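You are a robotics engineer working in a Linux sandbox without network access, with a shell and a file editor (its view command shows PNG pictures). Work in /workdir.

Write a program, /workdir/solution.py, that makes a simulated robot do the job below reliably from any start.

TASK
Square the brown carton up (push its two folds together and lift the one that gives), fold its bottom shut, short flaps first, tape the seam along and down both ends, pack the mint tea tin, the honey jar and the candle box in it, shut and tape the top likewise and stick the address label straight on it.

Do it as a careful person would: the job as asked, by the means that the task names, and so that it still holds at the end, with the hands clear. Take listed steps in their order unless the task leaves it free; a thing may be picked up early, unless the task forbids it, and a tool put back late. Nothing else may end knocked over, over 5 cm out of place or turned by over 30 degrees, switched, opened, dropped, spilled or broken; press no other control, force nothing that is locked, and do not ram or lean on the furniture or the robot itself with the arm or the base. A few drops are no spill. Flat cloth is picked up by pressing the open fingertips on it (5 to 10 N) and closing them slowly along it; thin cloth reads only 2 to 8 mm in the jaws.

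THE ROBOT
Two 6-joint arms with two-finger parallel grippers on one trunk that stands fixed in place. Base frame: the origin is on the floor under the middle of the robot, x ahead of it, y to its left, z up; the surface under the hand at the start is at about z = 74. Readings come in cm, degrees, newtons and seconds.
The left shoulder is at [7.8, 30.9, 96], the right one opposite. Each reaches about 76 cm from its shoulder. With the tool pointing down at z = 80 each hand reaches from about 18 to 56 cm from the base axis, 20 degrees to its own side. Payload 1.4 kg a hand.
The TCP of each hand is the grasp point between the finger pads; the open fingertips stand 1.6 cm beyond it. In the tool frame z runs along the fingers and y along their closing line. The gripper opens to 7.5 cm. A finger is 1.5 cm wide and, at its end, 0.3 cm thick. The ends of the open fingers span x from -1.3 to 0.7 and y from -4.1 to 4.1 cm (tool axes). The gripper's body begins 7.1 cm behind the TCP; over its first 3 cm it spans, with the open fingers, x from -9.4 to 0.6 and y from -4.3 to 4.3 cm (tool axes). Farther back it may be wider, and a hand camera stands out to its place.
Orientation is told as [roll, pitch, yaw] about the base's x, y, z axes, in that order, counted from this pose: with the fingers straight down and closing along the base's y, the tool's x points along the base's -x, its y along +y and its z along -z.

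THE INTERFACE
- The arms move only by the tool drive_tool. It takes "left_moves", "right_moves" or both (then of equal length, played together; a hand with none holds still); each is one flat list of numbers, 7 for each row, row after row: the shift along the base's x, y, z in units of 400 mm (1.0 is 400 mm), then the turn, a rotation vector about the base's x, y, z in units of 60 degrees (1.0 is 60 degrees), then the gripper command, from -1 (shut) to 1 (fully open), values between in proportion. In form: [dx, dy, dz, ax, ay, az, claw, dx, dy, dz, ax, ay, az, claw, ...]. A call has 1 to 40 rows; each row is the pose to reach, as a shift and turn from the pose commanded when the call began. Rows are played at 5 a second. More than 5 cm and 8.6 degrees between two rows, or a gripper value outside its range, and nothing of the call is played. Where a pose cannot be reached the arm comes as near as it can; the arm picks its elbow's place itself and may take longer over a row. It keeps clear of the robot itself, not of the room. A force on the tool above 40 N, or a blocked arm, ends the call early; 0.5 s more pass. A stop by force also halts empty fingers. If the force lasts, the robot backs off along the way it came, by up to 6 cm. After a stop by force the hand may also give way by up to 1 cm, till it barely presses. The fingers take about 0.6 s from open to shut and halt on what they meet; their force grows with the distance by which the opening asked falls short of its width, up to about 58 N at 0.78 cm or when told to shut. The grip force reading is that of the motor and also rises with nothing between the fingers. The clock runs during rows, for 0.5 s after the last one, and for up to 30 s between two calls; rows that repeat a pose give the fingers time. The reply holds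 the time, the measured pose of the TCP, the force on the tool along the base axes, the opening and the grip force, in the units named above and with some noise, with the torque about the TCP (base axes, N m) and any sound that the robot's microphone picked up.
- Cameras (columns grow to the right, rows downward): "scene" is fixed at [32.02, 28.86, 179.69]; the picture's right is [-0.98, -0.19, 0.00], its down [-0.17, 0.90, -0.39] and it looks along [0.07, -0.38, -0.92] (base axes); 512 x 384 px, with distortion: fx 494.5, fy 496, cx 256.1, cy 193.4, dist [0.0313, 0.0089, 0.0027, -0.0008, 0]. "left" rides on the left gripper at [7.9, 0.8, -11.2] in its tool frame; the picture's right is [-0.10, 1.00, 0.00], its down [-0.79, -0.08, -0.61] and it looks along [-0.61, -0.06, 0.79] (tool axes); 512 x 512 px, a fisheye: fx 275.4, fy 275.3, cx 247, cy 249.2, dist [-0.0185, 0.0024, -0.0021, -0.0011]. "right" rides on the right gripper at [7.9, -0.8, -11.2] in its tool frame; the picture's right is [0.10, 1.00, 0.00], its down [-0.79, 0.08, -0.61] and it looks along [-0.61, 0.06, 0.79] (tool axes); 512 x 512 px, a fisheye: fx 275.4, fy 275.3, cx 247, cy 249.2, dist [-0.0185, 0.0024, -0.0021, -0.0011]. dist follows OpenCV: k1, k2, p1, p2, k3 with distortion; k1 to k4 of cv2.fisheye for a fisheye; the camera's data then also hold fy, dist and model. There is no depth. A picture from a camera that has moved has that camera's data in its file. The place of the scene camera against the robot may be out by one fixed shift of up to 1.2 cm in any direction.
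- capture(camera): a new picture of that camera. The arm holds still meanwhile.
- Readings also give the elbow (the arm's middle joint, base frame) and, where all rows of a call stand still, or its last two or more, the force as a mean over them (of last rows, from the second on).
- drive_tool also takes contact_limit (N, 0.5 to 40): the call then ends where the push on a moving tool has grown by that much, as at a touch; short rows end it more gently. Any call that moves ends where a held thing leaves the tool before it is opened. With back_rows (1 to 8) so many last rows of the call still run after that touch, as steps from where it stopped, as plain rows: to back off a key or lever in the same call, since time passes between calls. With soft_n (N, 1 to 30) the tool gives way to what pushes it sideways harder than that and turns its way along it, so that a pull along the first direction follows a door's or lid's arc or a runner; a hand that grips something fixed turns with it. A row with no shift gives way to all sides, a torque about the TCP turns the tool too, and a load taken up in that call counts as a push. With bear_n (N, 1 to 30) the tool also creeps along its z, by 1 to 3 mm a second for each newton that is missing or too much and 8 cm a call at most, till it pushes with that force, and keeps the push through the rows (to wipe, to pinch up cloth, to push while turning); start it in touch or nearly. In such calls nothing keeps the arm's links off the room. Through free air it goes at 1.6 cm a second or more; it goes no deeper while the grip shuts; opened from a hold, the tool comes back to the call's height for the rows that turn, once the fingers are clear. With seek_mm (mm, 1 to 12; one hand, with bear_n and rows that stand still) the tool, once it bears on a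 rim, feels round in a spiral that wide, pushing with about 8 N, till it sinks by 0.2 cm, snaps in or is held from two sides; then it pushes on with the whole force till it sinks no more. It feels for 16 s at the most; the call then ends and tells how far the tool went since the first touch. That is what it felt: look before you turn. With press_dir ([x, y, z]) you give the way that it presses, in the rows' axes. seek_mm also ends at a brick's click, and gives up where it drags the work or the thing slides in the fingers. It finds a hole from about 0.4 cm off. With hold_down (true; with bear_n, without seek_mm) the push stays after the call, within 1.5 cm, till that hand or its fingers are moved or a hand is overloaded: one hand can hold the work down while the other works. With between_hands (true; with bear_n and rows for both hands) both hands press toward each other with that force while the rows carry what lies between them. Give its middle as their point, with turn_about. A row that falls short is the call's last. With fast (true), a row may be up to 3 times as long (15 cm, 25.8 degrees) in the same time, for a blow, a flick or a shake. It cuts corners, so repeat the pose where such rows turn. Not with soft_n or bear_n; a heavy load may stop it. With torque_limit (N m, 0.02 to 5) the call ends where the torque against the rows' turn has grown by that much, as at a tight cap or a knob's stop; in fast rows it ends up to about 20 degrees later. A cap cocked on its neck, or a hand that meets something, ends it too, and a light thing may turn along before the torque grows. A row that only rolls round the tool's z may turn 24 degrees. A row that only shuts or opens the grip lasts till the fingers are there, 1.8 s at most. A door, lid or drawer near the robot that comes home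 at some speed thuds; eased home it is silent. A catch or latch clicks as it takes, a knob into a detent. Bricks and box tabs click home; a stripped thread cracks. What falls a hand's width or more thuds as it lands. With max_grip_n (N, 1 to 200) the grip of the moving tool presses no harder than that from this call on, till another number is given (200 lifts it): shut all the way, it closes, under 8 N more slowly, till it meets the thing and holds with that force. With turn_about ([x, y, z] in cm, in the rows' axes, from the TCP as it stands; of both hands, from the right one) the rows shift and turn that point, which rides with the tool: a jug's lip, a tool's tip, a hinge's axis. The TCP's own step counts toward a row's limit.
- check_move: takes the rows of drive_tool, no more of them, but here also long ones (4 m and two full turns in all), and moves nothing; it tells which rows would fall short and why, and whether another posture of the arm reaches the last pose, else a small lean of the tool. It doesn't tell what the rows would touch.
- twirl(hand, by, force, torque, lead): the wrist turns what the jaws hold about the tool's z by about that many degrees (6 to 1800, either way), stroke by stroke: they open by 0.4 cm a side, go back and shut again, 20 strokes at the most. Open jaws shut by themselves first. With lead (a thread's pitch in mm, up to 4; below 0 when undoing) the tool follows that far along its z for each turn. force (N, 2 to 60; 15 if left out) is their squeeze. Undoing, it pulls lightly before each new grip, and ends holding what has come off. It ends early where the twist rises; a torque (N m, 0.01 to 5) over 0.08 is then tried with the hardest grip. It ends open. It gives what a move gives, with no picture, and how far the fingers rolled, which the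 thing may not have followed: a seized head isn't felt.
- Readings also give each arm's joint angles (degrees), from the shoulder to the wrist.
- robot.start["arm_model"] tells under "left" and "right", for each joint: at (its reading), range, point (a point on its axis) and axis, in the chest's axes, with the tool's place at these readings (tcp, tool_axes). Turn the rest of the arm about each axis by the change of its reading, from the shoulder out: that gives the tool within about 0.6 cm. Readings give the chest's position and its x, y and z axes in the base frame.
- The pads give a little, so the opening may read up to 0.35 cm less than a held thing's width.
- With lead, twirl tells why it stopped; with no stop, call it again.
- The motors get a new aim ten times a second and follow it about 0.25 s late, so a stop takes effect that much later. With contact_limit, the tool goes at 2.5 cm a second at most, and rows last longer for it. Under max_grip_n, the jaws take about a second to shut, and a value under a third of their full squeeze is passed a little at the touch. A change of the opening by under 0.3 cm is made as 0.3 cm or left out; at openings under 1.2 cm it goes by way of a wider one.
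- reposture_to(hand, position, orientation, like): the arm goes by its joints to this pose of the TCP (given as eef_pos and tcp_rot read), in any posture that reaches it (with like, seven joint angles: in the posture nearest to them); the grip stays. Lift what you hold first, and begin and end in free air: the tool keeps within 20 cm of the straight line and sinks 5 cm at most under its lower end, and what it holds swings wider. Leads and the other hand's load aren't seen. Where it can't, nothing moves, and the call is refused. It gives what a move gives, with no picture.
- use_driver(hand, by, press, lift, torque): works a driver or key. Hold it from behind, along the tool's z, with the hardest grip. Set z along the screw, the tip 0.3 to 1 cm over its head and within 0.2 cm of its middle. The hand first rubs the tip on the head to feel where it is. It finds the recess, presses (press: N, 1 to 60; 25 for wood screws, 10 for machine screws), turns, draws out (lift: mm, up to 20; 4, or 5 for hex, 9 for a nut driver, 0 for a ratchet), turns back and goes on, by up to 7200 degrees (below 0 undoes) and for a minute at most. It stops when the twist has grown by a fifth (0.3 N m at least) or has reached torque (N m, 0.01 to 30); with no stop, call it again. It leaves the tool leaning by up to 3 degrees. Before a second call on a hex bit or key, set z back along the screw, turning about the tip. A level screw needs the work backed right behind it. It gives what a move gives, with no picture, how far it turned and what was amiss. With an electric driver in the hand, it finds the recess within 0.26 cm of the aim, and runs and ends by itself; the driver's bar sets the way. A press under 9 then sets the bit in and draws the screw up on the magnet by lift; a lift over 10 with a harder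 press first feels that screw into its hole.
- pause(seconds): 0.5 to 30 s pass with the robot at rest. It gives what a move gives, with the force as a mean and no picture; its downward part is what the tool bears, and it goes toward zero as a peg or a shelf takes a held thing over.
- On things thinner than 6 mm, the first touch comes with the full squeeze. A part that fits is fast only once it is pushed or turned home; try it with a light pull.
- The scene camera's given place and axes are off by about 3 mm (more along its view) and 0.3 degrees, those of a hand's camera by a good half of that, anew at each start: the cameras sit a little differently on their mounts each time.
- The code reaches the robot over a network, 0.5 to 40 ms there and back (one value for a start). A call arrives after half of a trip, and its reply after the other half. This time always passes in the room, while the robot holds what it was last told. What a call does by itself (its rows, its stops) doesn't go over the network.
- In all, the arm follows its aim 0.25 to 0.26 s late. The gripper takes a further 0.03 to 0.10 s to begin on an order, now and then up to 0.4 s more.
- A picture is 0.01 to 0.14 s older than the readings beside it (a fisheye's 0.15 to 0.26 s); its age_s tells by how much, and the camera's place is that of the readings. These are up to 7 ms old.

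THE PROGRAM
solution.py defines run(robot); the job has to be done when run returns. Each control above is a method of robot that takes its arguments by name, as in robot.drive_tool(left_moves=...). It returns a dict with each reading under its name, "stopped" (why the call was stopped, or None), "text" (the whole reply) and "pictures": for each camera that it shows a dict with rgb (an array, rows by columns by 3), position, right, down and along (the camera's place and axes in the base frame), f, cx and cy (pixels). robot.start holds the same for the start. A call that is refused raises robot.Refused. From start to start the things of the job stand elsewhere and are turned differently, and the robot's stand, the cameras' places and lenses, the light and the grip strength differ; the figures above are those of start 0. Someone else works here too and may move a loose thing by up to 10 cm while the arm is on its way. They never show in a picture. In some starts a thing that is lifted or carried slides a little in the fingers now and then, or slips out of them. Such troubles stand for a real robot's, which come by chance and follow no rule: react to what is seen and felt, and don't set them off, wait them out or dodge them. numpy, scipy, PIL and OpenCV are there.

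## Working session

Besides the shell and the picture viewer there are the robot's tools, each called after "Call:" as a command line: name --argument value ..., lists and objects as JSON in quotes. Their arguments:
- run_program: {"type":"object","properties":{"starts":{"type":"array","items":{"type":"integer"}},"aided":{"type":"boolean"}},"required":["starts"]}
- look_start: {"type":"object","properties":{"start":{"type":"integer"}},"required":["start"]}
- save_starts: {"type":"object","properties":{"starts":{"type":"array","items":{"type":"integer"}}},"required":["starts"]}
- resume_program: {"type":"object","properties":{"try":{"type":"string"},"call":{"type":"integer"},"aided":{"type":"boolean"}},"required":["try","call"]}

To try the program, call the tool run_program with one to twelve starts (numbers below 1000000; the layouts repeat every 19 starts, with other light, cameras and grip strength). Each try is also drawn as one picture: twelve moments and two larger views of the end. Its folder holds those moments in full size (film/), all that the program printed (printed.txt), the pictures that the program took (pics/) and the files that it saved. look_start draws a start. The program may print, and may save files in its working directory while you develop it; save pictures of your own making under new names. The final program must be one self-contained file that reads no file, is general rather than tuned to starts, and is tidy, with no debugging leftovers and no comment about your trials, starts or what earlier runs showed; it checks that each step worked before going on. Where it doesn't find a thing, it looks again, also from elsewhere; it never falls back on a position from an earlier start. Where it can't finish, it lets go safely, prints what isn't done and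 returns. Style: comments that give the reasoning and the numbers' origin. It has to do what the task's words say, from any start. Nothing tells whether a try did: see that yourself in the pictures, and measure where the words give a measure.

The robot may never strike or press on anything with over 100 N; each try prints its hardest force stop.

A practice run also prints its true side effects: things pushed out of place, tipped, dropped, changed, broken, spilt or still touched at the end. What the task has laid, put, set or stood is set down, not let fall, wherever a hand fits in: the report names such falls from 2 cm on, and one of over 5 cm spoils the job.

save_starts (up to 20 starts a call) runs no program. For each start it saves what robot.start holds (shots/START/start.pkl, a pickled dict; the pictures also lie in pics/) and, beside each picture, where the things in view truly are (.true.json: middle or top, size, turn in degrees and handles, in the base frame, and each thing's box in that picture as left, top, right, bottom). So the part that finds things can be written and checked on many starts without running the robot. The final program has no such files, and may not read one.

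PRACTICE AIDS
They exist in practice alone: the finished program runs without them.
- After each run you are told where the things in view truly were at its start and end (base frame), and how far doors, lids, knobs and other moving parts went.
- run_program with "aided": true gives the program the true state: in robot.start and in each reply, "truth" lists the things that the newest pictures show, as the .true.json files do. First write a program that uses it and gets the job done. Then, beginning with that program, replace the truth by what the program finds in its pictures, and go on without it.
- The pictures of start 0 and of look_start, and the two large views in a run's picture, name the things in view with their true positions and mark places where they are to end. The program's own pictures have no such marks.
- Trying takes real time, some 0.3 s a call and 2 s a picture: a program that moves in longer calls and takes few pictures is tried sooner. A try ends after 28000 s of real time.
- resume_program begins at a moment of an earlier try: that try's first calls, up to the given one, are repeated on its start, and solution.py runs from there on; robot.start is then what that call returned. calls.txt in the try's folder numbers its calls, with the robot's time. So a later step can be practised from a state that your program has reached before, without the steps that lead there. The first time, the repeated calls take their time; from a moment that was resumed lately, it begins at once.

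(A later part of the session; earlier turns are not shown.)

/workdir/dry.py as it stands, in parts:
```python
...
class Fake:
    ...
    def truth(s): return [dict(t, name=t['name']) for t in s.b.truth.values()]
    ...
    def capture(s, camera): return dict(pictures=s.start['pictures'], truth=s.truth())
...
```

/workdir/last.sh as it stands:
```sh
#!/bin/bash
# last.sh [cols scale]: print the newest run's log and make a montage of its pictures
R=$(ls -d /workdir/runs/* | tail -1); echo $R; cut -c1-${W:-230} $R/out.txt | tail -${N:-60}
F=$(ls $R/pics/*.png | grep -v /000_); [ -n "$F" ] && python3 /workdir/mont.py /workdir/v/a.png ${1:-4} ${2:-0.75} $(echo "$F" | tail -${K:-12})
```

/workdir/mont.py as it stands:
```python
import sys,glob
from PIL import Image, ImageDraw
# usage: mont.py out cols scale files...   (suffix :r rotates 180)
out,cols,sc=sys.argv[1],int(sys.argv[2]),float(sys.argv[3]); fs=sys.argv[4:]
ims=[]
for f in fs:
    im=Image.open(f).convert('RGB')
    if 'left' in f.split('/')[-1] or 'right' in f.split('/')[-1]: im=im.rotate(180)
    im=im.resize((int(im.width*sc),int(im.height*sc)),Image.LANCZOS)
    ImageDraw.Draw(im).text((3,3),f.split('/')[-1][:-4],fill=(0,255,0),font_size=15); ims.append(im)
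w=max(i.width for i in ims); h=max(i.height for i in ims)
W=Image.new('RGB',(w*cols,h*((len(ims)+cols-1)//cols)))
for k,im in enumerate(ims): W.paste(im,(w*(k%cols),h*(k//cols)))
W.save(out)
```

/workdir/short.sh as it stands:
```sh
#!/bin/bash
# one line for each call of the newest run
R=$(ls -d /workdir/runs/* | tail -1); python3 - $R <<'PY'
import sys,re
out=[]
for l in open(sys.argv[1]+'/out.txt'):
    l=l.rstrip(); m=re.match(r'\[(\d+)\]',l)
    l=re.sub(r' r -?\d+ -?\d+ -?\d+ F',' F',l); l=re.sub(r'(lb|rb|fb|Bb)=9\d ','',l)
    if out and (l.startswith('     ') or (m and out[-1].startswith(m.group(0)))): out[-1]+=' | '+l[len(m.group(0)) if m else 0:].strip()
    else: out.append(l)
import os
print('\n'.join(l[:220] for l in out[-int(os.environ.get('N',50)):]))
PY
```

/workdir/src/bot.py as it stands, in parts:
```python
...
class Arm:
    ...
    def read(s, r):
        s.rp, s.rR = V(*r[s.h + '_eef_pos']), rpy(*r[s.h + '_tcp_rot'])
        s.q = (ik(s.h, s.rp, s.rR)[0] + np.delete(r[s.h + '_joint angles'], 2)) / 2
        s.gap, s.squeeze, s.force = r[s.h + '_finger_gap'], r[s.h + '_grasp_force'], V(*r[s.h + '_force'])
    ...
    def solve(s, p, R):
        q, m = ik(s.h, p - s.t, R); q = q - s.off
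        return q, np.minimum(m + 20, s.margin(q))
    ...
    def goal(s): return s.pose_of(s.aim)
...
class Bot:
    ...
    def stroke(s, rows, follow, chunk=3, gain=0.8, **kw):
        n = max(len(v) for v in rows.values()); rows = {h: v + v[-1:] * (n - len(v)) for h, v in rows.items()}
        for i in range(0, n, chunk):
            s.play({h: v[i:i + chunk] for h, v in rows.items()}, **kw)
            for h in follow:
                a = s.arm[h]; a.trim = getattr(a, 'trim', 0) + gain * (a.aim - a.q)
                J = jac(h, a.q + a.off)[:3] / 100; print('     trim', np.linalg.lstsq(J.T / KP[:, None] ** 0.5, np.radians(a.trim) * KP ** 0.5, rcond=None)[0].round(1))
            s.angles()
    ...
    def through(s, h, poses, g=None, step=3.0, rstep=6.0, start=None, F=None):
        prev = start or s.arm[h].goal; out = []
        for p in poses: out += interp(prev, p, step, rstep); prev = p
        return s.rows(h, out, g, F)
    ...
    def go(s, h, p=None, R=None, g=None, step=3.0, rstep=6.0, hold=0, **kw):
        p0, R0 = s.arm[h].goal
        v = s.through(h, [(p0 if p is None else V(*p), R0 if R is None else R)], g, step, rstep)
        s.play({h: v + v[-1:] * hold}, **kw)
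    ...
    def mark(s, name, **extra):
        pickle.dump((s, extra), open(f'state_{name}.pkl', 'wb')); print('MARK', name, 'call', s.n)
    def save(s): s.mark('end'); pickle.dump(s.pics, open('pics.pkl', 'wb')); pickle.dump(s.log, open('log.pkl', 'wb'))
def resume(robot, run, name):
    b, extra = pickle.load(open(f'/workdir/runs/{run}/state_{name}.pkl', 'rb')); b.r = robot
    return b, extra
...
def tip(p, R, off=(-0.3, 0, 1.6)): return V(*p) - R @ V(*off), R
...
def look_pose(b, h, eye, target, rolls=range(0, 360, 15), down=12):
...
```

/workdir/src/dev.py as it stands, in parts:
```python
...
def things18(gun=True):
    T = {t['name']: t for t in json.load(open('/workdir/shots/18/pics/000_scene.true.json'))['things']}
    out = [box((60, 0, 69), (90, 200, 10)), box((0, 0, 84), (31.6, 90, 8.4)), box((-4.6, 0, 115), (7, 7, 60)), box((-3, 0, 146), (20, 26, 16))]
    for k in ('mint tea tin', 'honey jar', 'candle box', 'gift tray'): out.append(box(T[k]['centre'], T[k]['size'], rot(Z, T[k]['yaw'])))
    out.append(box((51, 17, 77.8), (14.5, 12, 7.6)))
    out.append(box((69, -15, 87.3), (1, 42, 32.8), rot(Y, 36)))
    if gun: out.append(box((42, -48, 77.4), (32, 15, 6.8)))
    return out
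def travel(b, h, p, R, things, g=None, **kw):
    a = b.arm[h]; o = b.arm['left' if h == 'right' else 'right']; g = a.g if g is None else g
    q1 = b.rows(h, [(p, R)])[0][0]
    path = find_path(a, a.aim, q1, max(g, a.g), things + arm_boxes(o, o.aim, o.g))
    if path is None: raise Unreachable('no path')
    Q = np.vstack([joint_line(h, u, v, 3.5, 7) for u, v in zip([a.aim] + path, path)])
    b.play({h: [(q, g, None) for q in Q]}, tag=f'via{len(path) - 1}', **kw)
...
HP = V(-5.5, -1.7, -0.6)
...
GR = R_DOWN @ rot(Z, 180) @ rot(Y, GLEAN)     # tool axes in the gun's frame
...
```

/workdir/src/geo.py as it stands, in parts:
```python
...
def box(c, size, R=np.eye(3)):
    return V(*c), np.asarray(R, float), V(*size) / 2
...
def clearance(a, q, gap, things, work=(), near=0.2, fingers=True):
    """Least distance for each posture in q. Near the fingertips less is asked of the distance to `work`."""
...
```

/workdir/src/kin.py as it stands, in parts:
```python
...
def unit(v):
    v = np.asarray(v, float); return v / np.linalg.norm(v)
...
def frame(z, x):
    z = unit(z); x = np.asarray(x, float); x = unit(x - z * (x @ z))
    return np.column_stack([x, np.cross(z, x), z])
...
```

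View /workdir/v/a.png

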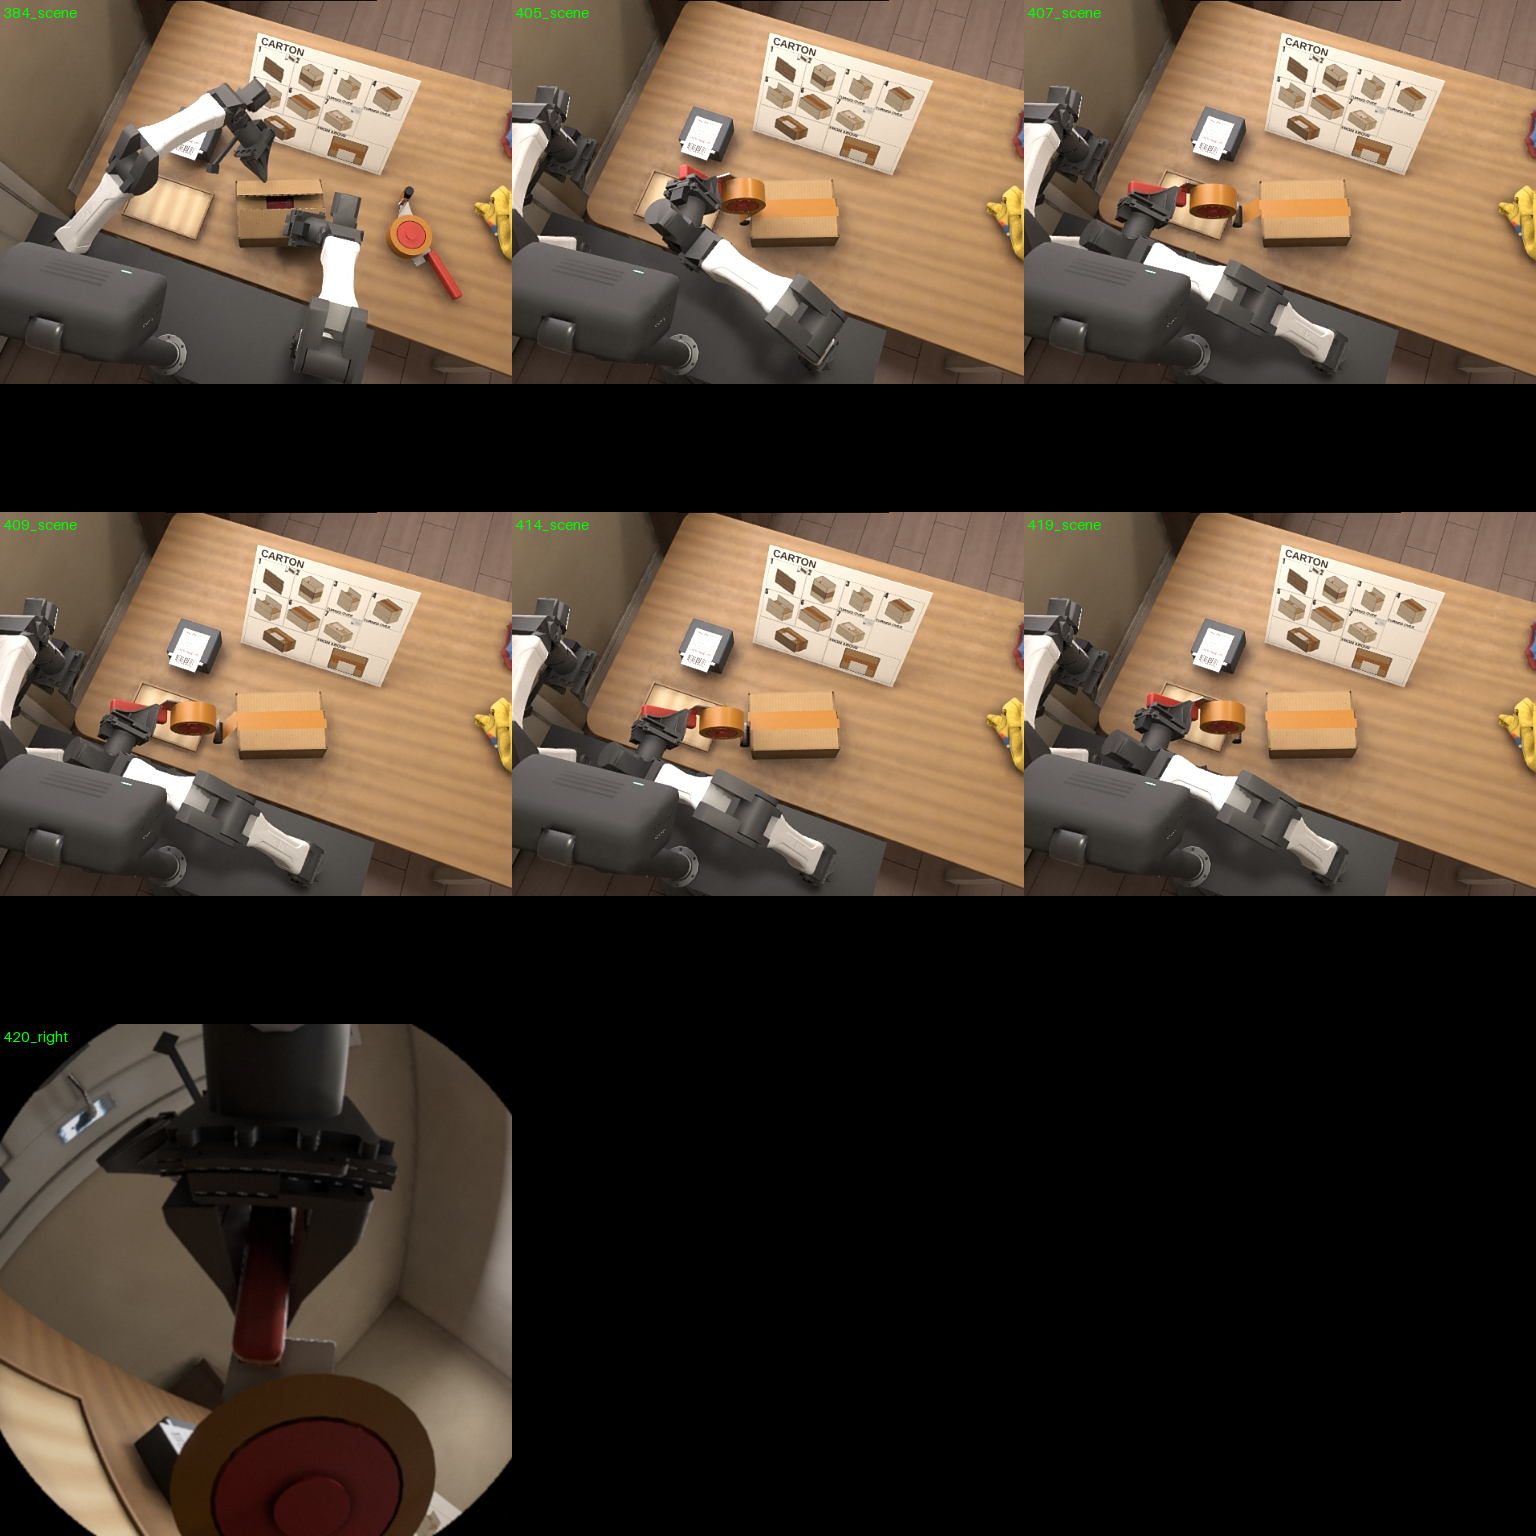

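```bash
cd /workdir && cat zoom.py; ls runs/075_start18 runs/075_start18/film; sed -n 68,232p src/dev.py
```

```text
import sys,glob,cv2,numpy as np
R=sorted(glob.glob('/workdir/runs/*'))[-1]
x0,x1,y0,y1,k=map(int,sys.argv[1:6]); cols=int(sys.argv[6]) if len(sys.argv)>6 else 3
fs=sorted(f for f in glob.glob(R+'/pics/*_scene.png') if '/000_' not in f)[-int(sys.argv[7]) if len(sys.argv)>7 else 0:]
ims=[cv2.putText(cv2.resize(cv2.imread(f)[y0:y1,x0:x1],None,fx=k,fy=k,interpolation=cv2.INTER_CUBIC),f[-13:-10],(5,15),0,0.5,(0,255,0)) for f in fs]
while len(ims)%cols: ims.append(ims[0]*0)
cv2.imwrite('/workdir/v/a.png',np.vstack([np.hstack(ims[i:i+cols]) for i in range(0,len(ims),cols)]))
runs/075_start18:
calls.txt
film
film.png
log.pkl
out.txt
pics
pics.pkl
printed.txt
solution.py
state_end.pkl
state_ready.pkl
state_top.pkl
state_wall.pkl

runs/075_start18/film:
00_637s.png
01_671s.png
02_687s.png
03_687s.png
04_728s.png
05_743s.png
06_748s.png
07_749s.png
08_754s.png
09_754s.png
10_762s.png
11_762s.png
    push = lambda h, a: side * (n[h] * math.cos(math.radians(a)) - Z * math.sin(math.radians(a)))
    R = pair_turns(b, {h: [arc(h, a) for a in As] for h in HANDS}, T, work, prefer=prefer)
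    for h in ('right', 'left'): travel(b, h, *tip(arc(h, As[0]), R[h]), T + start, g=0)
    return lambda *A, F=0: both(b, {h: [arc(h, a) for a in A] for h in HANDS}, R, {h: [push(h, a) * F for a in A] for h in HANDS}, step=0.6)
def lift_off(b, d=5):
    b.play({h: b.through(h, [(b.arm[h].goal[0] + Z * d - b.arm[h].goal[1][:, 2] * 2, b.arm[h].goal[1])]) for h in HANDS})
from scipy.spatial.transform import Slerp
def folder(b, C, Rc, T, n, half, As, work, start, side=1, r=5.8, prefer=None, dry=False):
    arc = lambda h, a: flap_arc(C, n[h], half, a, r, side)
    push = lambda h, a: side * (n[h] * math.cos(math.radians(a)) - Z * math.sin(math.radians(a)))
    S = {}
    for h in HANDS:
        wall = [box(C + n[h] * 11 + Z * 12, (21, 30, 30), np.column_stack([n[h], np.cross(Z, n[h]), Z]))]
        Rs, m, c = track(b.arm[h], [arc(h, a) for a in As], 0, T, [w + wall for w in work], prefer)
        print('  turn', h, [R[:, 2].round(2).tolist() for R in Rs[::len(Rs) - 1]], Rs[0][:, 0], 'margin %.0f clear %.1f' % (m, c))
        i = np.argsort(As); S[h] = Slerp(np.array(As)[i], Rot.from_matrix(np.array(Rs)[i]))
    turn = lambda h, a: S[h](np.clip(a, min(As), max(As))).as_matrix()
    if dry: return
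    for h in ('right', 'left'): travel(b, h, *tip(arc(h, As[0]), turn(h, As[0])), T + start, g=0)
    return lambda *A, F=0: both(b, {h: [arc(h, a) for a in A] for h in HANDS}, {h: [turn(h, a) for a in A] for h in HANDS}, {h: [push(h, a) * F for a in A] for h in HANDS}, step=0.6)
def tip_of(a, goal=False): p, R = a.goal if goal else a.pose; return p + R @ TIP
def fold_long(b, C, Rc, T, h, n, u, brace, start, r=6.2, F=5.5):
    """h folds the flap with inward normal n; the other hand stays and adds the reaction to its force `brace`."""
    o = other(h); A = b.arm[o]; arc = lambda a: flap_arc(C, n, 7.7, a, r, 1, Rc[:, 0] * u)
    As = (-20, 20, 55, 90); far = 1 if n @ Rc[:, 1] < 0 else 0
    def work(a):
        w = carton_boxes(C, Rc, (90, max(a, 0))); s = list(start); k = 10 if far else 7
        s[k] = w[k]; return s
    Rs, m, c = track(b.arm[h], [arc(a) for a in As], 0, T + arm_boxes(A, A.q, 0), [work(a) for a in As])
    print('  turn', h, Rs[0][:, 2], Rs[-1][:, 2], Rs[0][:, 0], 'margin %.0f clear %.1f' % (m, c))
    S = Slerp(As, Rot.from_matrix(np.array(Rs))); turn = lambda a: S(np.clip(a, -20, 90)).as_matrix()
    travel(b, h, *tip(arc(-20), turn(-20)), T + start, g=0)
    for seg in ((-10, -2), (4, 10, 16), (22, 28, 34), (40, 46, 52, 58), (64, 70, 76, 82, 88)):
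        f = [F * np.clip((a + 6) / 18, 0, 1) for a in seg]; push = [x * (n * math.cos(math.radians(a)) - Z * math.sin(math.radians(a))) for x, a in zip(f, seg)]
        b.play({h: [b.rows(h, [tip(arc(a), turn(a))], F=p)[0] for a, p in zip(seg, push)], o: [(A.aim, A.g, brace - p * V(1, 1, 0)) for p in push]}); b.angles()
HP = V(-5.5, -1.7, -0.6)
def gun_balls(hp=HP):
    B = [(3.7 + 3 * math.cos(a), 0.75 + 3 * math.sin(a), 0, 2.8) for a in np.arange(8) * math.pi / 4]
    B += [(u, -1.7, -0.6, 1.6) for u in (-14, -11, -8)] + [(10, -2, w, 1.5) for w in (-1.3, 1.3)] + [(14.15, -5.05, w, 1.2) for w in (-1.5, 1.5)]
    B = np.array(B); B[:, :3] = (B[:, :3] - hp) * V(1, -1, -1); return B
def take_gun18(b, T):
    a = b.arm['right']; h = 'right'; com = V(8.5, -2, -0.3)
    travel(b, h, V(35.1, -51.7, 88), R_DOWN, T, g=6)
    b.go(h, (35.1, -51.7, 76.3), step=2); b.go(h, g=0, hold=3, max_grip_n=200)
    a.load = (4.2, com * V(-1, -1, 1)); b.go(h, (35.1, -51.7, 79.3), step=1.5); b.go(h, (39.5, -57.5, 79.3), rpy(0, 0, 45))
    b.go(h, (39.5, -57.5, 76.3), step=1); a.load = None; b.go(h, g=6, hold=2); b.go(h, (39.5, -57.5, 88.3))
    b.jgo(h, (39.0, -56.2, 88.3), rpy(0, 0, 225)); b.go(h, (39.0, -56.2, 76.3), step=2); b.go(h, g=0, hold=3)
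    a.load = (4.2, com); a.held = gun_balls(); b.go(h, (39.0, -56.2, 92)); b.angles()
def roller_of(a, hp=HP): p, R = a.pose; return p + R @ ((ROLLER - hp) * V(1, -1, -1))
def roll(b, C, ex, pts, step=1.0, extra=None, **kw):
    """pts: (u, z, el, Fu, Fz)"""
    rows = []; a = b.arm['right']; prev = a.goal
    for u, z, el, fu, fz in pts:
        pose = gun_pose(C + ex * u + Z * z, -ex, el); F = ex * fu + Z * fz
        arm = pose[1] @ ((ROLLER - HP) * V(1, -1, -1)) / 100
        rows += b.rows('right', interp(prev, pose, step, 3), F=np.r_[F, np.cross(arm, F)]); prev = pose
    b.play({'right': rows, **(extra or {})}, **kw); d = roller_of(a) - C
    print('     roller', V(d @ ex, d @ np.cross(Z, ex), d[2]), 'want', pts[-1])

def gun_boxes(p, R, hp=HP):
    G = R @ np.diag([1.0, -1, -1]); o = p - G @ hp
    return [box(o + G @ V(*c), size, G) for c, size in (((-9.2, -1.7, -0.6), (12.4, 2.6, 3.4)), ((3.7, 0.75, 0), (11, 7, 5.6)), ((3.7, 0.75, 0), (7, 11, 5.6)), ((11, -3, 0), (8.5, 6, 5.6)))]
def flip_path(C0, yaw0, C1, yaw1, v=5.0, w=2.3, sink=0.8):
    """centre of the clamp and yaw along the flip"""
    ey0, ey1 = rot(Z, yaw0) @ Y, rot(Z, yaw1) @ Y
    P0 = C0 - ey0 * v - Z * w; E = C1 - ey1 * 7.85; E[2] = TABLE
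    r = math.hypot(7.85 + v, 5.2 + w); a1 = math.degrees(math.atan2(7.85 + v, 5.2 + w)); top = math.hypot(7.85 + v, 12.3 - w) + 1.5
    arc = lambda a, s: E + ey1 * r * math.sin(math.radians(a)) + Z * (r * math.cos(math.radians(a)) - s)
    A = arc(-22, 0)
    out = [(P0, yaw0), (V(*P0[:2], TABLE + top) + ey0 * 2, yaw0), (V(*A[:2], TABLE + top), yaw1)]
    return out + [(arc(a, s), yaw1) for a, s in ((-22, 0.3), (0, sink), (20, sink), (40, sink), (a1, 0.3))]
def flip_turns(b, path, T, limit=45):
    out = {}
    for h in HANDS:
        pts, work = [], []
        for P, yaw in path:
            Rc = rot(Z, yaw); pts.append(P - Rc[:, 0] * SIDE[h] * 11.4); work.append([box(P, (22.8, 30, 32), Rc)])
        ns = [rot(Z, y) @ X * SIDE[h] for _, y in path]; n = unit(ns[0] + ns[-1])
        Rs, m, c = track(b.arm[h], pts, 0, T, work, prefer=lambda Rs: -3 * (np.degrees(np.arccos(Rs[:, :, 2] @ n)) / limit) ** 2, stiff=10)
        out[h] = pts, Rs
        print('  flip', h, None if Rs is None else ([int(np.degrees(np.arccos(R[:, 2] @ n))) for R, n in zip(Rs, ns)], int(m), round(float(c), 1)))
    return out

def roll_path(C0, yaw0, E, yaw1, w=2.3):
    """clamp points, yaw and whether the carton bears on the table; E: the edge about which it rolls"""
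    ey = rot(Z, yaw1) @ Y; P0 = C0 - Z * w; out = [(P0, yaw0, 0)]; E = V(*E[:2], TABLE)
    for back, up in ((7.85, 12.3 - w), (5.2 + w, 7.85)):
        r = math.hypot(back, up); a0 = -math.degrees(math.atan2(back, up))
        arc = lambda a: E + (ey * math.sin(math.radians(a)) + Z * math.cos(math.radians(a))) * r
        out += [(out[-1][0] + Z * 2.5, out[-1][1], 0), (arc(a0) + Z * 2.5, yaw1, 0)] + [(arc(a0 + a), yaw1, 1) for a in range(0, 91, 15)]
    return out
CORNERS = np.array([(x, y, 1.6) for x in (-1.0, 0.4) for y in (-0.3, 0.3)])
def reach_of(R, n): return ((CORNERS - TIP) @ R.T @ n).max()

def steady_turn(a, points, frames, gap, things, work, prefer=None, at=TIP, want=12):
    points, frames = np.array(points), np.array(frames)
    def score(Rs, keep):
        RR = frames[None] @ Rs[:, None]; q, m = a.solve(points[None] - RR @ at, RR); m = m.min(1)
        s = -np.maximum(2 - 2 * m / want, 0) ** 2 + (0 if prefer is None else prefer(Rs)); s[m < 1] = -99
        ok = np.argsort(-s)[:keep]; ok = ok[s[ok] > -99]
        if not len(ok): return -99, None, 0, 0
        c = np.min([clearance(a, q[ok, i], gap, things, work[i]) for i in range(len(points))], 0)
        tot = s[ok] - 9 * np.maximum(2 - c, 0) ** 2; i = tot.argmax()
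        return tot[i], Rs[ok[i]], m[ok[i]], c[i]
    best = score(GRID, 500); rng = np.random.default_rng(0)
    if best[1] is not None:
        for sd in (5, 2.5): best = max(best, score(from_rotvec(rng.normal(0, sd, (80, 3))) @ best[1], 80), key=lambda b: b[0])
    return best
def roll_path(C0, yaw0, M, yaw1, w=2.3):
    ey = rot(Z, yaw1) @ Y; out = [(C0 - Z * w, yaw0, 0)]; M = V(*M[:2], TABLE)
    for back, up in ((7.85, 12.3 - w), (5.2 + w, 7.85)):
        r = math.hypot(back, up); a0 = -math.degrees(math.atan2(back, up))
        arc = lambda a: (ey * math.sin(math.radians(a)) + Z * math.cos(math.radians(a))) * r
        for a1 in (a0, a0 + 45):
            E = M - ey * ((arc(a1) + arc(a1 + 45)) @ ey) / 2
            out += [(out[-1][0] + Z * 2, out[-1][1], 0), (E + arc(a1) + Z * 2, yaw1, 0)] + [(E + arc(a1 + a), yaw1, 1) for a in (0, 15, 30, 45)]
    return out

def fork_poses(E, ex, lean, flip, phis, b0=28, b1=70, play=0.4, gap=7.5):
    ey = np.cross(Z, ex); out = []
    for ph in phis:
        Rc = np.column_stack([ex, ey, Z]) @ rot(X, -ph); be = math.radians(b0 + (b1 - b0) * ph / 90)
        K = E + Rc @ V(0, -15.7 - play, 17.3 + play); A = K - Rc[:, 2] * gap * math.sin(be); B = K + Rc[:, 1] * gap * math.cos(be)
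        y = unit(B - A) * flip; z = rot(unit(B - A), lean) @ np.cross(unit(B - A), ex); R = np.column_stack([np.cross(y, z), y, z])
        out.append((tip((A + B) / 2, R), carton_boxes(E + Rc @ V(0, -7.85, 12.3), Rc, (90, 90))))
    return out
def best_fork(b, E, ex, T, hands=HANDS, **kw):
    best = (-99,)
    for h in hands:
        a = b.arm[h]; o = b.arm[other(h)]
        for flip in (1, -1):
            for lean in range(-50, 51, 10):
                P = fork_poses(E, ex, lean, flip, (0, 30, 60, 90), **kw); q, m = a.solve(np.array([p[0][0] for p in P]), np.array([p[0][1] for p in P]))
                if m.min() < 0: continue
                c = min(clearance(a, x, 7.5, T, p[1])[0] for x, p in zip(q, P)); s = min(m.min() / 6, 2) + 3 * min(c, 2) - abs(lean) / 50
                best = max(best, (s, h, flip, lean, m.min(), c))
    return best
def press_poses(C0, yaw0, C1, yaw1, at, r, n=5):
    out = []
    for t in np.linspace(0, 1, n):
        Rc = rot(Z, yaw0 + (yaw1 - yaw0) * t); out.append(tip(C0 + (C1 - C0) * t + Rc @ at, Rc @ r))
    return out

def fork_pose(E, ex, ph, par, play=0.4, gap=7.5):
    """par: angle of the closing line to the top, its skew along the edge, lean about it, flip"""
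    be, sk, lean = np.radians(par[..., :3]).T; Rc = np.column_stack([ex, np.cross(Z, ex), Z]) @ rot(X, -ph)
    R = Rc @ turns(0, be) @ turns(2, sk) @ turns(1, lean) @ R_DOWN @ turns(2, np.radians(par[..., 3]))
    g = gap * np.cos(sk) / 2
    mid = E + np.stack([0 * g, -15.7 - play + g * np.cos(be), 17.3 + play - g * np.sin(be)], -1) @ Rc.T
    return mid - R @ TIP, R
def fork_plan(a, E, ex, T):
    phis = (0, 20, 45, 70, 90); best = (999,)
    for flip in (0, 180):
        G = grid(range(20, 75, 5), range(-30, 31, 10), range(-50, 51, 10), [flip]); st = []
        for ph in phis:
            Rc = np.column_stack([ex, np.cross(Z, ex), Z]) @ rot(X, -ph)
            st.append((*fork_pose(E, ex, ph, G), -(G[:, 1] / 30) ** 2 - (G[:, 2] / 60) ** 2 - ((G[:, 0] - 45) / 30) ** 2, 7.5, T, carton_boxes(E + Rc @ V(0, -7.85, 12.3), Rc, (90, 90))))
        ks, m, c, loss = thread(a, st, 3)
        if ks is not None and loss < best[0]: best = (loss, m, c, G[ks])
    if best[0] == 999: return best
    return best[:3] + (best[3], [fork_pose(E, ex, ph, V(*[np.interp(ph, phis, v) for v in best[3].T])) for ph in range(0, 91, 3)])

def pair(b, paths, things, work, prefer=None):
    """Tool orientations for two fingertip paths that are run together."""
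    R, info = {}, {}; n = len(paths['left'])
```

View /workdir/runs/075_start18/film.png

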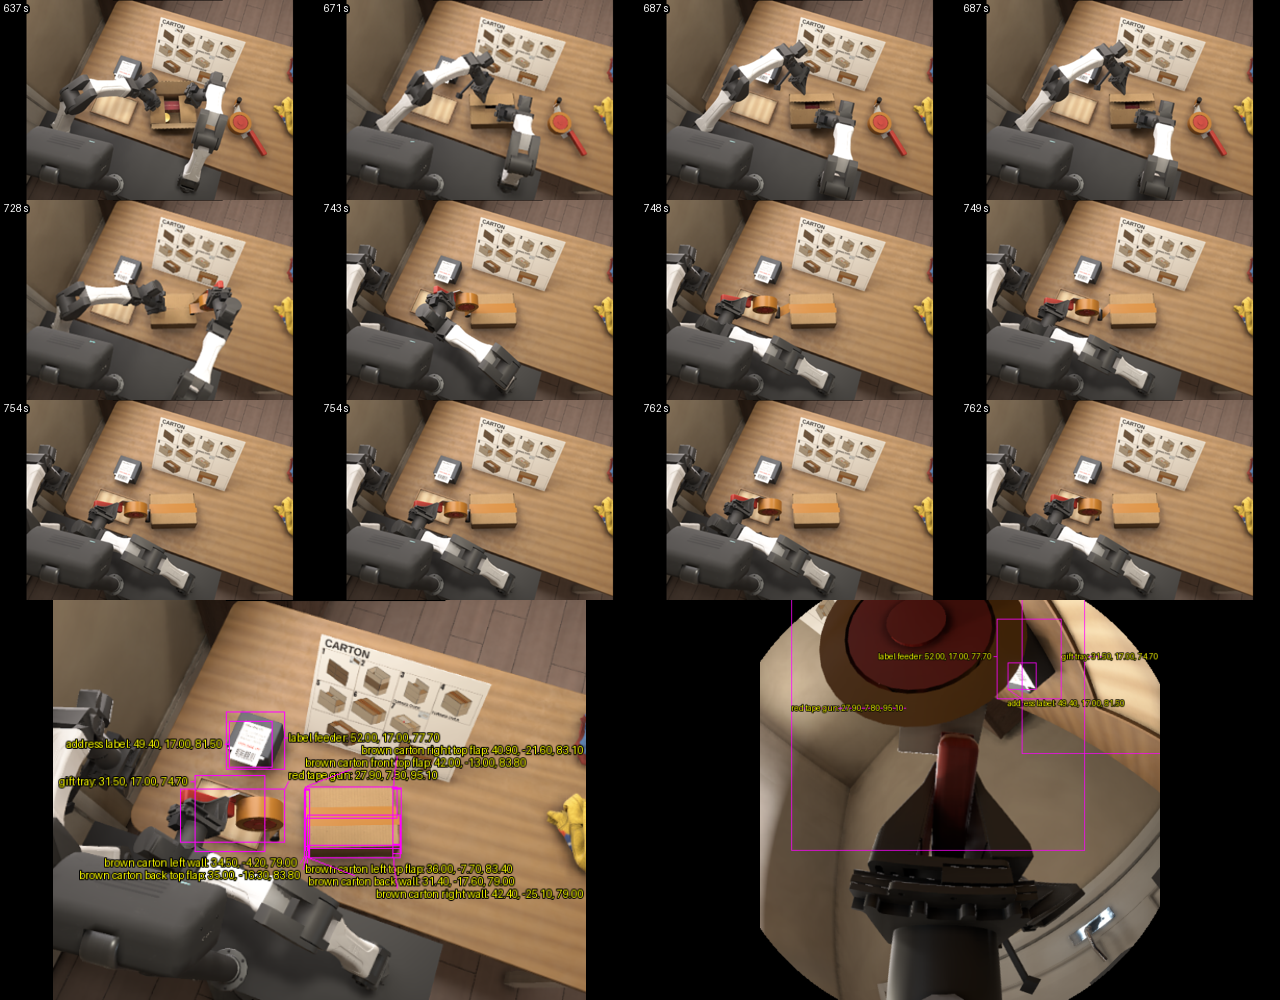

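```bash
cd /workdir && cat > src/exp.py <<'EOF'
from dev import *
def T18():
    T = things18(False)
    return T[:4] + T[7:]
def label_pose(E, d, az, pitch, flip, depth):
    z = rot(Z, az) @ d * math.cos(math.radians(pitch)) - Z * math.sin(math.radians(pitch))
    x = unit(np.cross(Z, z)) * flip
    return tip(E + d * depth, frame(z, x))
def run(robot):
    b, e = resume(robot, '075_start18', 'end')
    try:
        T = T18(); C, Rc = V(38.3, -14.4, 79), rot(Z, -69); ex = Rc[:, 0]; W = [box(C, (22.8, 15.8, 10.3), Rc)]; h = 'right'; a = b.arm[h]
        Rg = rot(Z, 46) @ GR; P = V(41.9, -50.5, 76.9) + rot(Z, 46) @ (HP + V(0, 0, 0.2))
        b.go(h, a.goal[0] + Z * 8); travel(b, h, P + Z * 6, Rg, T + W); b.go(h, P, step=1, hold=2); a.load = a.held = None; b.go(h, g=6, hold=3); b.go(h, P + Z * 10)
        G = [box((41.9, -50.5, 77), (32, 15, 6), rot(Z, 46))]
        travel(b, h, *look_pose(b, h, C + ex * 27 + Z * 14, C + ex * 11), T + W + G); b.go(h, hold=2); b.capture(h)
        travel(b, h, V(34, -36, 100), R_DOWN, T + W + G)
        h = 'left'; a = b.arm[h]
        travel(b, h, *look_pose(b, h, C - ex * 27 + Z * 14, C - ex * 11), T + W); b.go(h, hold=2); b.capture(h)
        E = V(43.7, 17, 81.5); best = []
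        for az in range(-60, 61, 10):
            for pitch in (0, 10, 15, 20, 25, 30):
                for flip in (1, -1):
                    p, R = label_pose(E, X, az, pitch, flip, 1.2); q, m = a.solve(p, R); q2, m2 = a.solve(p - X * 3, R)
                    if min(m, m2) > 2: best.append((pitch, abs(az), az, flip, int(min(m, m2)), round(float(clearance(a, q, 2.5, T[:5])[0]), 1)))
        print(sorted(best)[:25])
        b.mark('label')
    finally: b.save()
EOF
python3 dry.py
```

```text
MARK label call 352
MARK end call 352
DRY OK
```

```bash
cd /workdir && python3 dry.py -v | tail -8
```

```text
[349] via0 r 34.0 -36.0 100.0 e -0.6 -0.2 0.2 r -1 0 -1 F 2 -7 -4
[350] via0 l 32.3 -0.3 85.8 e 0.2 -0.8 -0.1 r -1 -0 -1 F 2 1 2
[351]  l 32.3 -0.3 85.8 e 0.2 -0.8 -0.1 r -1 -0 -1 F 2 1 2
[(10, 20, 20, 1, 8, 3.0), (10, 30, 30, 1, 11, 3.0), (10, 40, 40, 1, 6, 3.0), (10, 50, 50, 1, 7, 3.3), (10, 60, -60, -1, 11, 3.7), (15, 10, 10, 1, 5, 2.5), (15, 20, 20, 1, 23, 3.6), (15, 30, 30, 1, 15,
MARK label call 352
MARK end call 352
DRY OK
```

```bash
cd /workdir && python3 - <<'EOF'
s=open('src/exp.py').read()
s=s.replace('''    z = rot(Z, az) @ d * math.cos(math.radians(pitch)) - Z * math.sin(math.radians(pitch))
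    x = unit(np.cross(Z, z)) * flip
    return tip(E + d * depth, frame(z, x))''','''    z = rot(Z, az) @ d
    return tip(E + d * depth, rot(np.cross(Z, d), pitch) @ frame(z, np.cross(Z, z) * flip))''')
s=s.replace('''        print(sorted(best)[:25])
        b.mark('label')''','''        print(sorted(best)[:12])
        p, R = label_pose(E, X, 20, 15, 1, 1.2)
        travel(b, h, p - X * 3.5, R, T + W, g=2.2); b.go(h, hold=2); b.capture(h); b.mark('label')
        b.stroke({h: b.through(h, [(p - X * 2.5, R)] + [(p, R)] * 4, step=0.5)}, [h]); b.capture(h)
        b.go(h, g=0, hold=6, max_grip_n=15); b.capture(h); print(b.truth.get('address label'))
        b.go(h, p - X * 3 + Z * 1.5, step=0.7); b.capture(h); print(b.truth.get('address label'))
        b.go(h, p - X * 10 + Z * 6, step=1); b.capture(h); print(b.truth.get('address label'))
        b.go(h, p - X * 10 + Z * 12, step=1, hold=5); b.capture(h); print(b.truth.get('address label')); b.capture('scene'); b.capture('right')''')
open('src/exp.py','w').write(s)
EOF
python3 dry.py
```

```text
MARK label call 355
{'name': 'address label', 'centre': [49.4, 17.0, 81.5], 'size': [7.6, 11.4, 0.0], 'yaw': -90.0, 'tilt': 0, 'foot_top_z': [81.4, 81.6]}
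{'name': 'address label', 'centre': [49.4, 17.0, 81.5], 'size': [7.6, 11.4, 0.0], 'yaw': -90.0, 'tilt': 0, 'foot_top_z': [81.4, 81.6]}
{'name': 'address label', 'centre': [49.4, 17.0, 81.5], 'size': [7.6, 11.4, 0.0], 'yaw': -90.0, 'tilt': 0, 'foot_top_z': [81.4, 81.6]}
{'name': 'address label', 'centre': [49.4, 17.0, 81.5], 'size': [7.6, 11.4, 0.0], 'yaw': -90.0, 'tilt': 0, 'foot_top_z': [81.4, 81.6]}
MARK end call 370
DRY OK
```

Call:
resume_program --try "075_start18" --call 339 --aided true

```text
start 18: the program ran to its end; ended at 814 s after 31 calls; force stops 0; side effects: parcel label is still touched; picture: runs/076_start18/film.png
truly, at the start (base frame, cm): brown carton middle [40.7, -8.1, 74.2], turned -85.0 degrees; mint tea tin middle [31.5, 24.4, 78.0], turned -90.0 degrees; brown carton inside top [36.5, -8.5, 81.8], turned -85.0 degrees; honey jar middle [31.5, 17.0, 77.8], turned -90.0 degrees; candle box middle [31.5, 9.6, 77.1], turned 0.0 degrees; address label middle [49.4, 17.0, 81.5], turned -90.0 degrees; brown carton front bottom flap middle [32.1, -8.8, 74.2], turned to 0.0 degrees (shut 90.0, open 0.0); brown carton left bottom flap middle [32.2, -5.3, 74.8], turned to 0.0 degrees (shut 90.0, open 0.0); brown carton left wall middle [40.4, -4.6, 74.8], turned to 2.0 degrees (shut 90.0, open 0.0); brown carton back bottom flap middle [33.3, -23.8, 75.1], turned to 0.0 degrees (shut 90.0, open 0.0); brown carton back wall middle [41.9, -23.1, 75.1], turned to 178.0 degrees (shut 90.0, open 0.0); brown carton left top flap middle [48.7, -4.0, 74.8], turned to 0.0 degrees (shut 90.0, open 0.0); brown carton front top flap middle [49.3, -7.4, 74.2], turned to 0.0 degrees (shut 90.0, open 0.0); brown carton back top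 flap middle [50.5, -22.4, 75.1], turned to 0.0 degrees (shut 90.0, open 0.0); gift tray middle [31.5, 17.0, 74.7], turned -90.0 degrees; leaflet middle [69.0, -15.0, 87.3], turned -90.0 degrees
truly, at the end (base frame, cm): address label middle [38.3, 17.2, 91.2], turned -90.0 degrees; gift tray middle [31.5, 17.0, 74.7], turned -90.0 degrees; brown carton right top flap middle [40.9, -21.6, 83.1], turned to 95.1 degrees (shut 90.0, open 0.0); label feeder middle [52.0, 17.0, 77.7], turned -90.0 degrees; brown carton right wall middle [42.4, -25.1, 79.0], turned to 87.5 degrees (shut 90.0, open 0.0); brown carton back top flap middle [35.0, -16.3, 83.8], turned to 90.3 degrees (shut 90.0, open 0.0); brown carton left wall middle [34.5, -4.2, 79.0], turned to 87.5 degrees (shut 90.0, open 0.0); brown carton left top flap middle [36.0, -7.7, 83.4], turned to 90.0 degrees (shut 90.0, open 0.0); red tape gun middle [42.1, -50.0, 76.9], turned 46.0 degrees; brown carton back wall middle [31.4, -17.6, 79.0], turned to 92.5 degrees (shut 90.0, open 0.0); brown carton front top flap middle [42.0, -13.0, 83.8], turned to 90.3 degrees (shut 90.0, open 0.0); leaflet middle [69.0, -15.0, 87.3], turned -90.0 degrees
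truly, parts that move: brown carton front bottom flap turns from 90 (shut) to 0 (open) degrees: 0 at the start, 0 to 90 on the way, 90 at the end; brown carton left bottom flap turns from 90 (shut) to 0 (open) degrees: 0 at the start, 0 to 0 on the way, 0 at the end; brown carton left wall turns from 90 (shut) to 0 (open) degrees: 2 at the start, 2 to 87.5 on the way, 87.5 at the end; brown carton back bottom flap turns from 90 (shut) to 0 (open) degrees: 0 at the start, 0 to 90 on the way, 90 at the end; brown carton back wall turns from 90 (shut) to 0 (open) degrees: 178 at the start, 92.5 to 178 on the way, 92.5 at the end; brown carton left top flap turns from 90 (shut) to 0 (open) degrees: 0 at the start, 0 to 90 on the way, 90 at the end; brown carton front top flap turns from 90 (shut) to 0 (open) degrees: 0 at the start, 0 to 90.3 on the way, 90.3 at the end; brown carton back top flap turns from 90 (shut) to 0 (open) degrees: 0 at the start, 0 to 90.3 on the way, 90.3 at the end
wall 81
```

```bash
cd /workdir && N=32 ./short.sh; N=1 ./last.sh 4 0.75
```

```text
[340]  r 28.8 11.7 106.2 e -0.0 0.3 0.6 F 1 0 -5 gap 2.17
[341] via2 r 38.6 -56.3 85.1 e -0.7 0.3 -0.5 F -1 -0 -4 gap 2.17
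[342] via2 r 39.3 -55.6 82.5 e -0.6 0.3 -0.4 F -0 -1 -4 gap 2.17
[343]  r 39.3 -55.6 76.5 e 0.1 0.3 0.4 F -1 -1 -2 gap 2.17
[344]  r 39.3 -55.6 76.5 e 0.2 0.3 0.1 F -1 0 2
[345]  r 39.3 -55.6 86.5 e 0.7 -0.2 0.4 F 1 -0 -2
[346] via0 r 44.4 -28.5 85.8 e -0.1 0.1 -0.0 F -6 0 -0
[347]  r 44.4 -28.5 85.8 e 0.0 0.1 0.0 F -6 0 -1
[349] via0 r 34.0 -36.0 100.0 e 0.0 0.1 0.1 F 5 0 2
[350] via0 l 32.3 -0.3 85.8 e -0.3 0.2 -0.0 F -4 4 0
[351]  l 32.3 -0.3 85.8 e -0.1 -0.1 0.1 F -3 2 1
[(10, 20, 20, 1, 6, 2.7), (10, 30, 30, 1, 10, 2.7), (10, 40, 40, 1, 4, 2.7), (10, 50, 50, 1, 4, 2.8), (15, 10, 10, 1, 4, 2.5), (15, 20, 20, 1, 21, 3.2), (15, 30, 30, 1, 13, 3.2), (15, 40, 40, 1, 7, 3.2), (15, 50, 50, 1, 
[353] via1 l 39.8 16.7 81.9 e -0.2 0.3 -0.5 F -1 1 2
[354]  l 39.8 16.7 81.9 e 0.1 0.1 -0.2 F -2 0 3
MARK label call 355
[356]  l 41.3 16.7 81.9 e 0.1 -0.0 0.0 F -2 0 4 | trim [-0.4 -0.1 -0. ] | rt=95 lt=90 Bt=90 ft=90 th=88 [45.5, -11.6, 79.0] -69.0 90
[357]  l 42.8 16.7 81.9 e -0.0 0.1 0.0 F -2 -0 3 | trim [-0.3 -0.2 -0.1] | rt=95 Bt=90 lt=90 ft=90 th=88 [45.5, -11.6, 79.0] -69.0 90
[358]  l 43.3 16.7 81.9 e 0.1 -0.0 0.0 F -2 -0 2 | trim [-0.9 -0.3 -0.1] | rt=95 Bt=90 lt=90 ft=90 th=88 [45.5, -11.6, 79.0] -69.0 90
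[359]  l 43.3 16.7 81.9 e 0.1 -0.1 -0.1 F -2 0 4 | trim [-1.5 -0.3  0.4] | rt=95 Bt=90 lt=90 ft=90 th=88 [45.5, -11.6, 79.0] -69.0 90
[361]  l 43.3 16.7 81.9 e 0.3 -0.2 0.6 F -1 0 3
{'name': 'address label', 'centre': [49.5, 17.0, 82.0], 'size': [7.6, 11.4, 0.0], 'yaw': -90.0, 'tilt': 1, 'foot_top_z': [81.5, 82.4]}
[363]  l 40.3 16.7 83.4 e -0.2 -0.0 -0.2 F 2 -1 -5
{'name': 'address label', 'centre': [46.0, 17.2, 82.2], 'size': [7.6, 11.4, 0.0], 'yaw': -90.0, 'tilt': 5, 'foot_top_z': [81.5, 82.8]}
[365]  l 33.3 16.7 87.9 e -0.0 -0.1 -0.0 F 2 -0 -3
{'name': 'address label', 'centre': [38.4, 17.1, 85.1], 'size': [7.6, 11.4, 0.0], 'yaw': -90.0, 'tilt': 30, 'foot_top_z': [82.5, 87.6]}
[367]  l 33.3 16.7 93.9 e -0.0 -0.0 -0.0 F 1 0 -4
{'name': 'address label', 'centre': [38.3, 17.2, 91.2], 'size': [7.6, 11.4, 0.0], 'yaw': -90.0, 'tilt': 30, 'foot_top_z': [88.6, 93.8]}
MARK end call 370
/workdir/runs/076_start18
MARK end call 370
```

View /workdir/v/a.png

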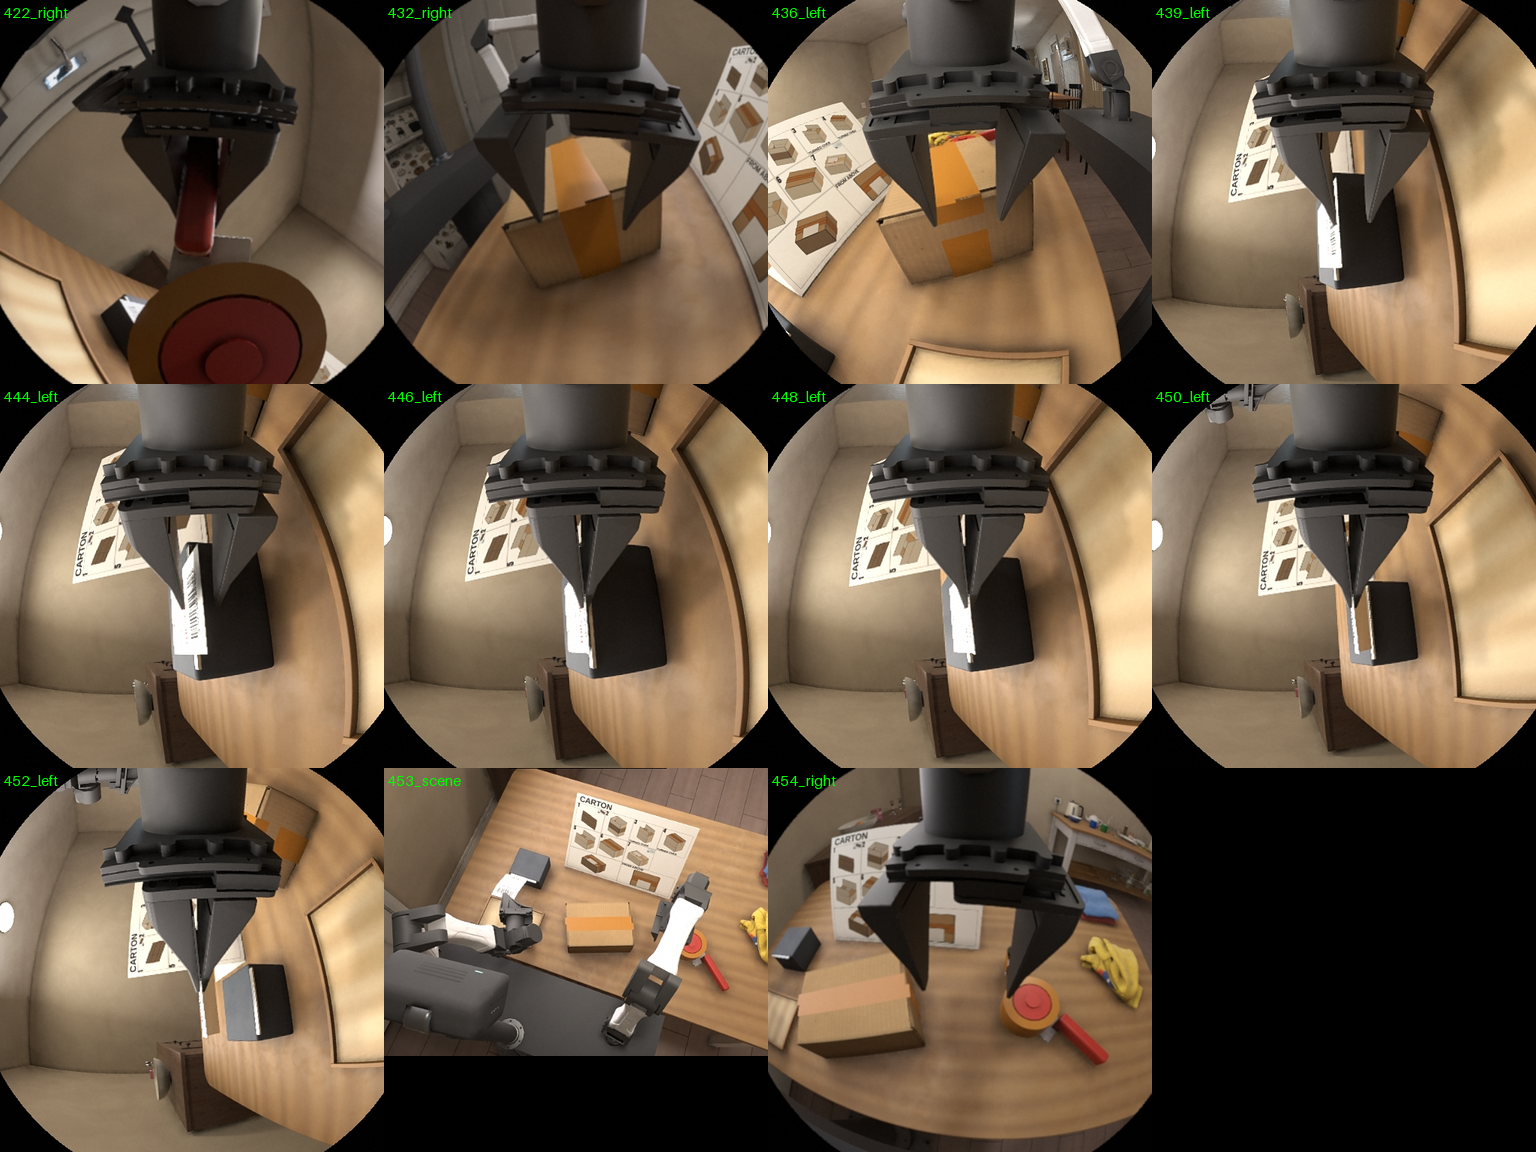

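```bash
cd /workdir && python3 - <<'EOF'
import cv2,numpy as np
R='runs/076_start18/pics/'
a=cv2.resize(cv2.imread(R+'432_right.png')[170:400,140:390],None,fx=3,fy=3,interpolation=cv2.INTER_CUBIC)
b=cv2.resize(cv2.imread(R+'436_left.png')[160:390,130:380],None,fx=3,fy=3,interpolation=cv2.INTER_CUBIC)
cv2.imwrite('v/a.png',np.hstack([cv2.convertScaleAbs(a,alpha=1.6),cv2.convertScaleAbs(b,alpha=1.2)]))
EOF
```

```text
(no output)
```

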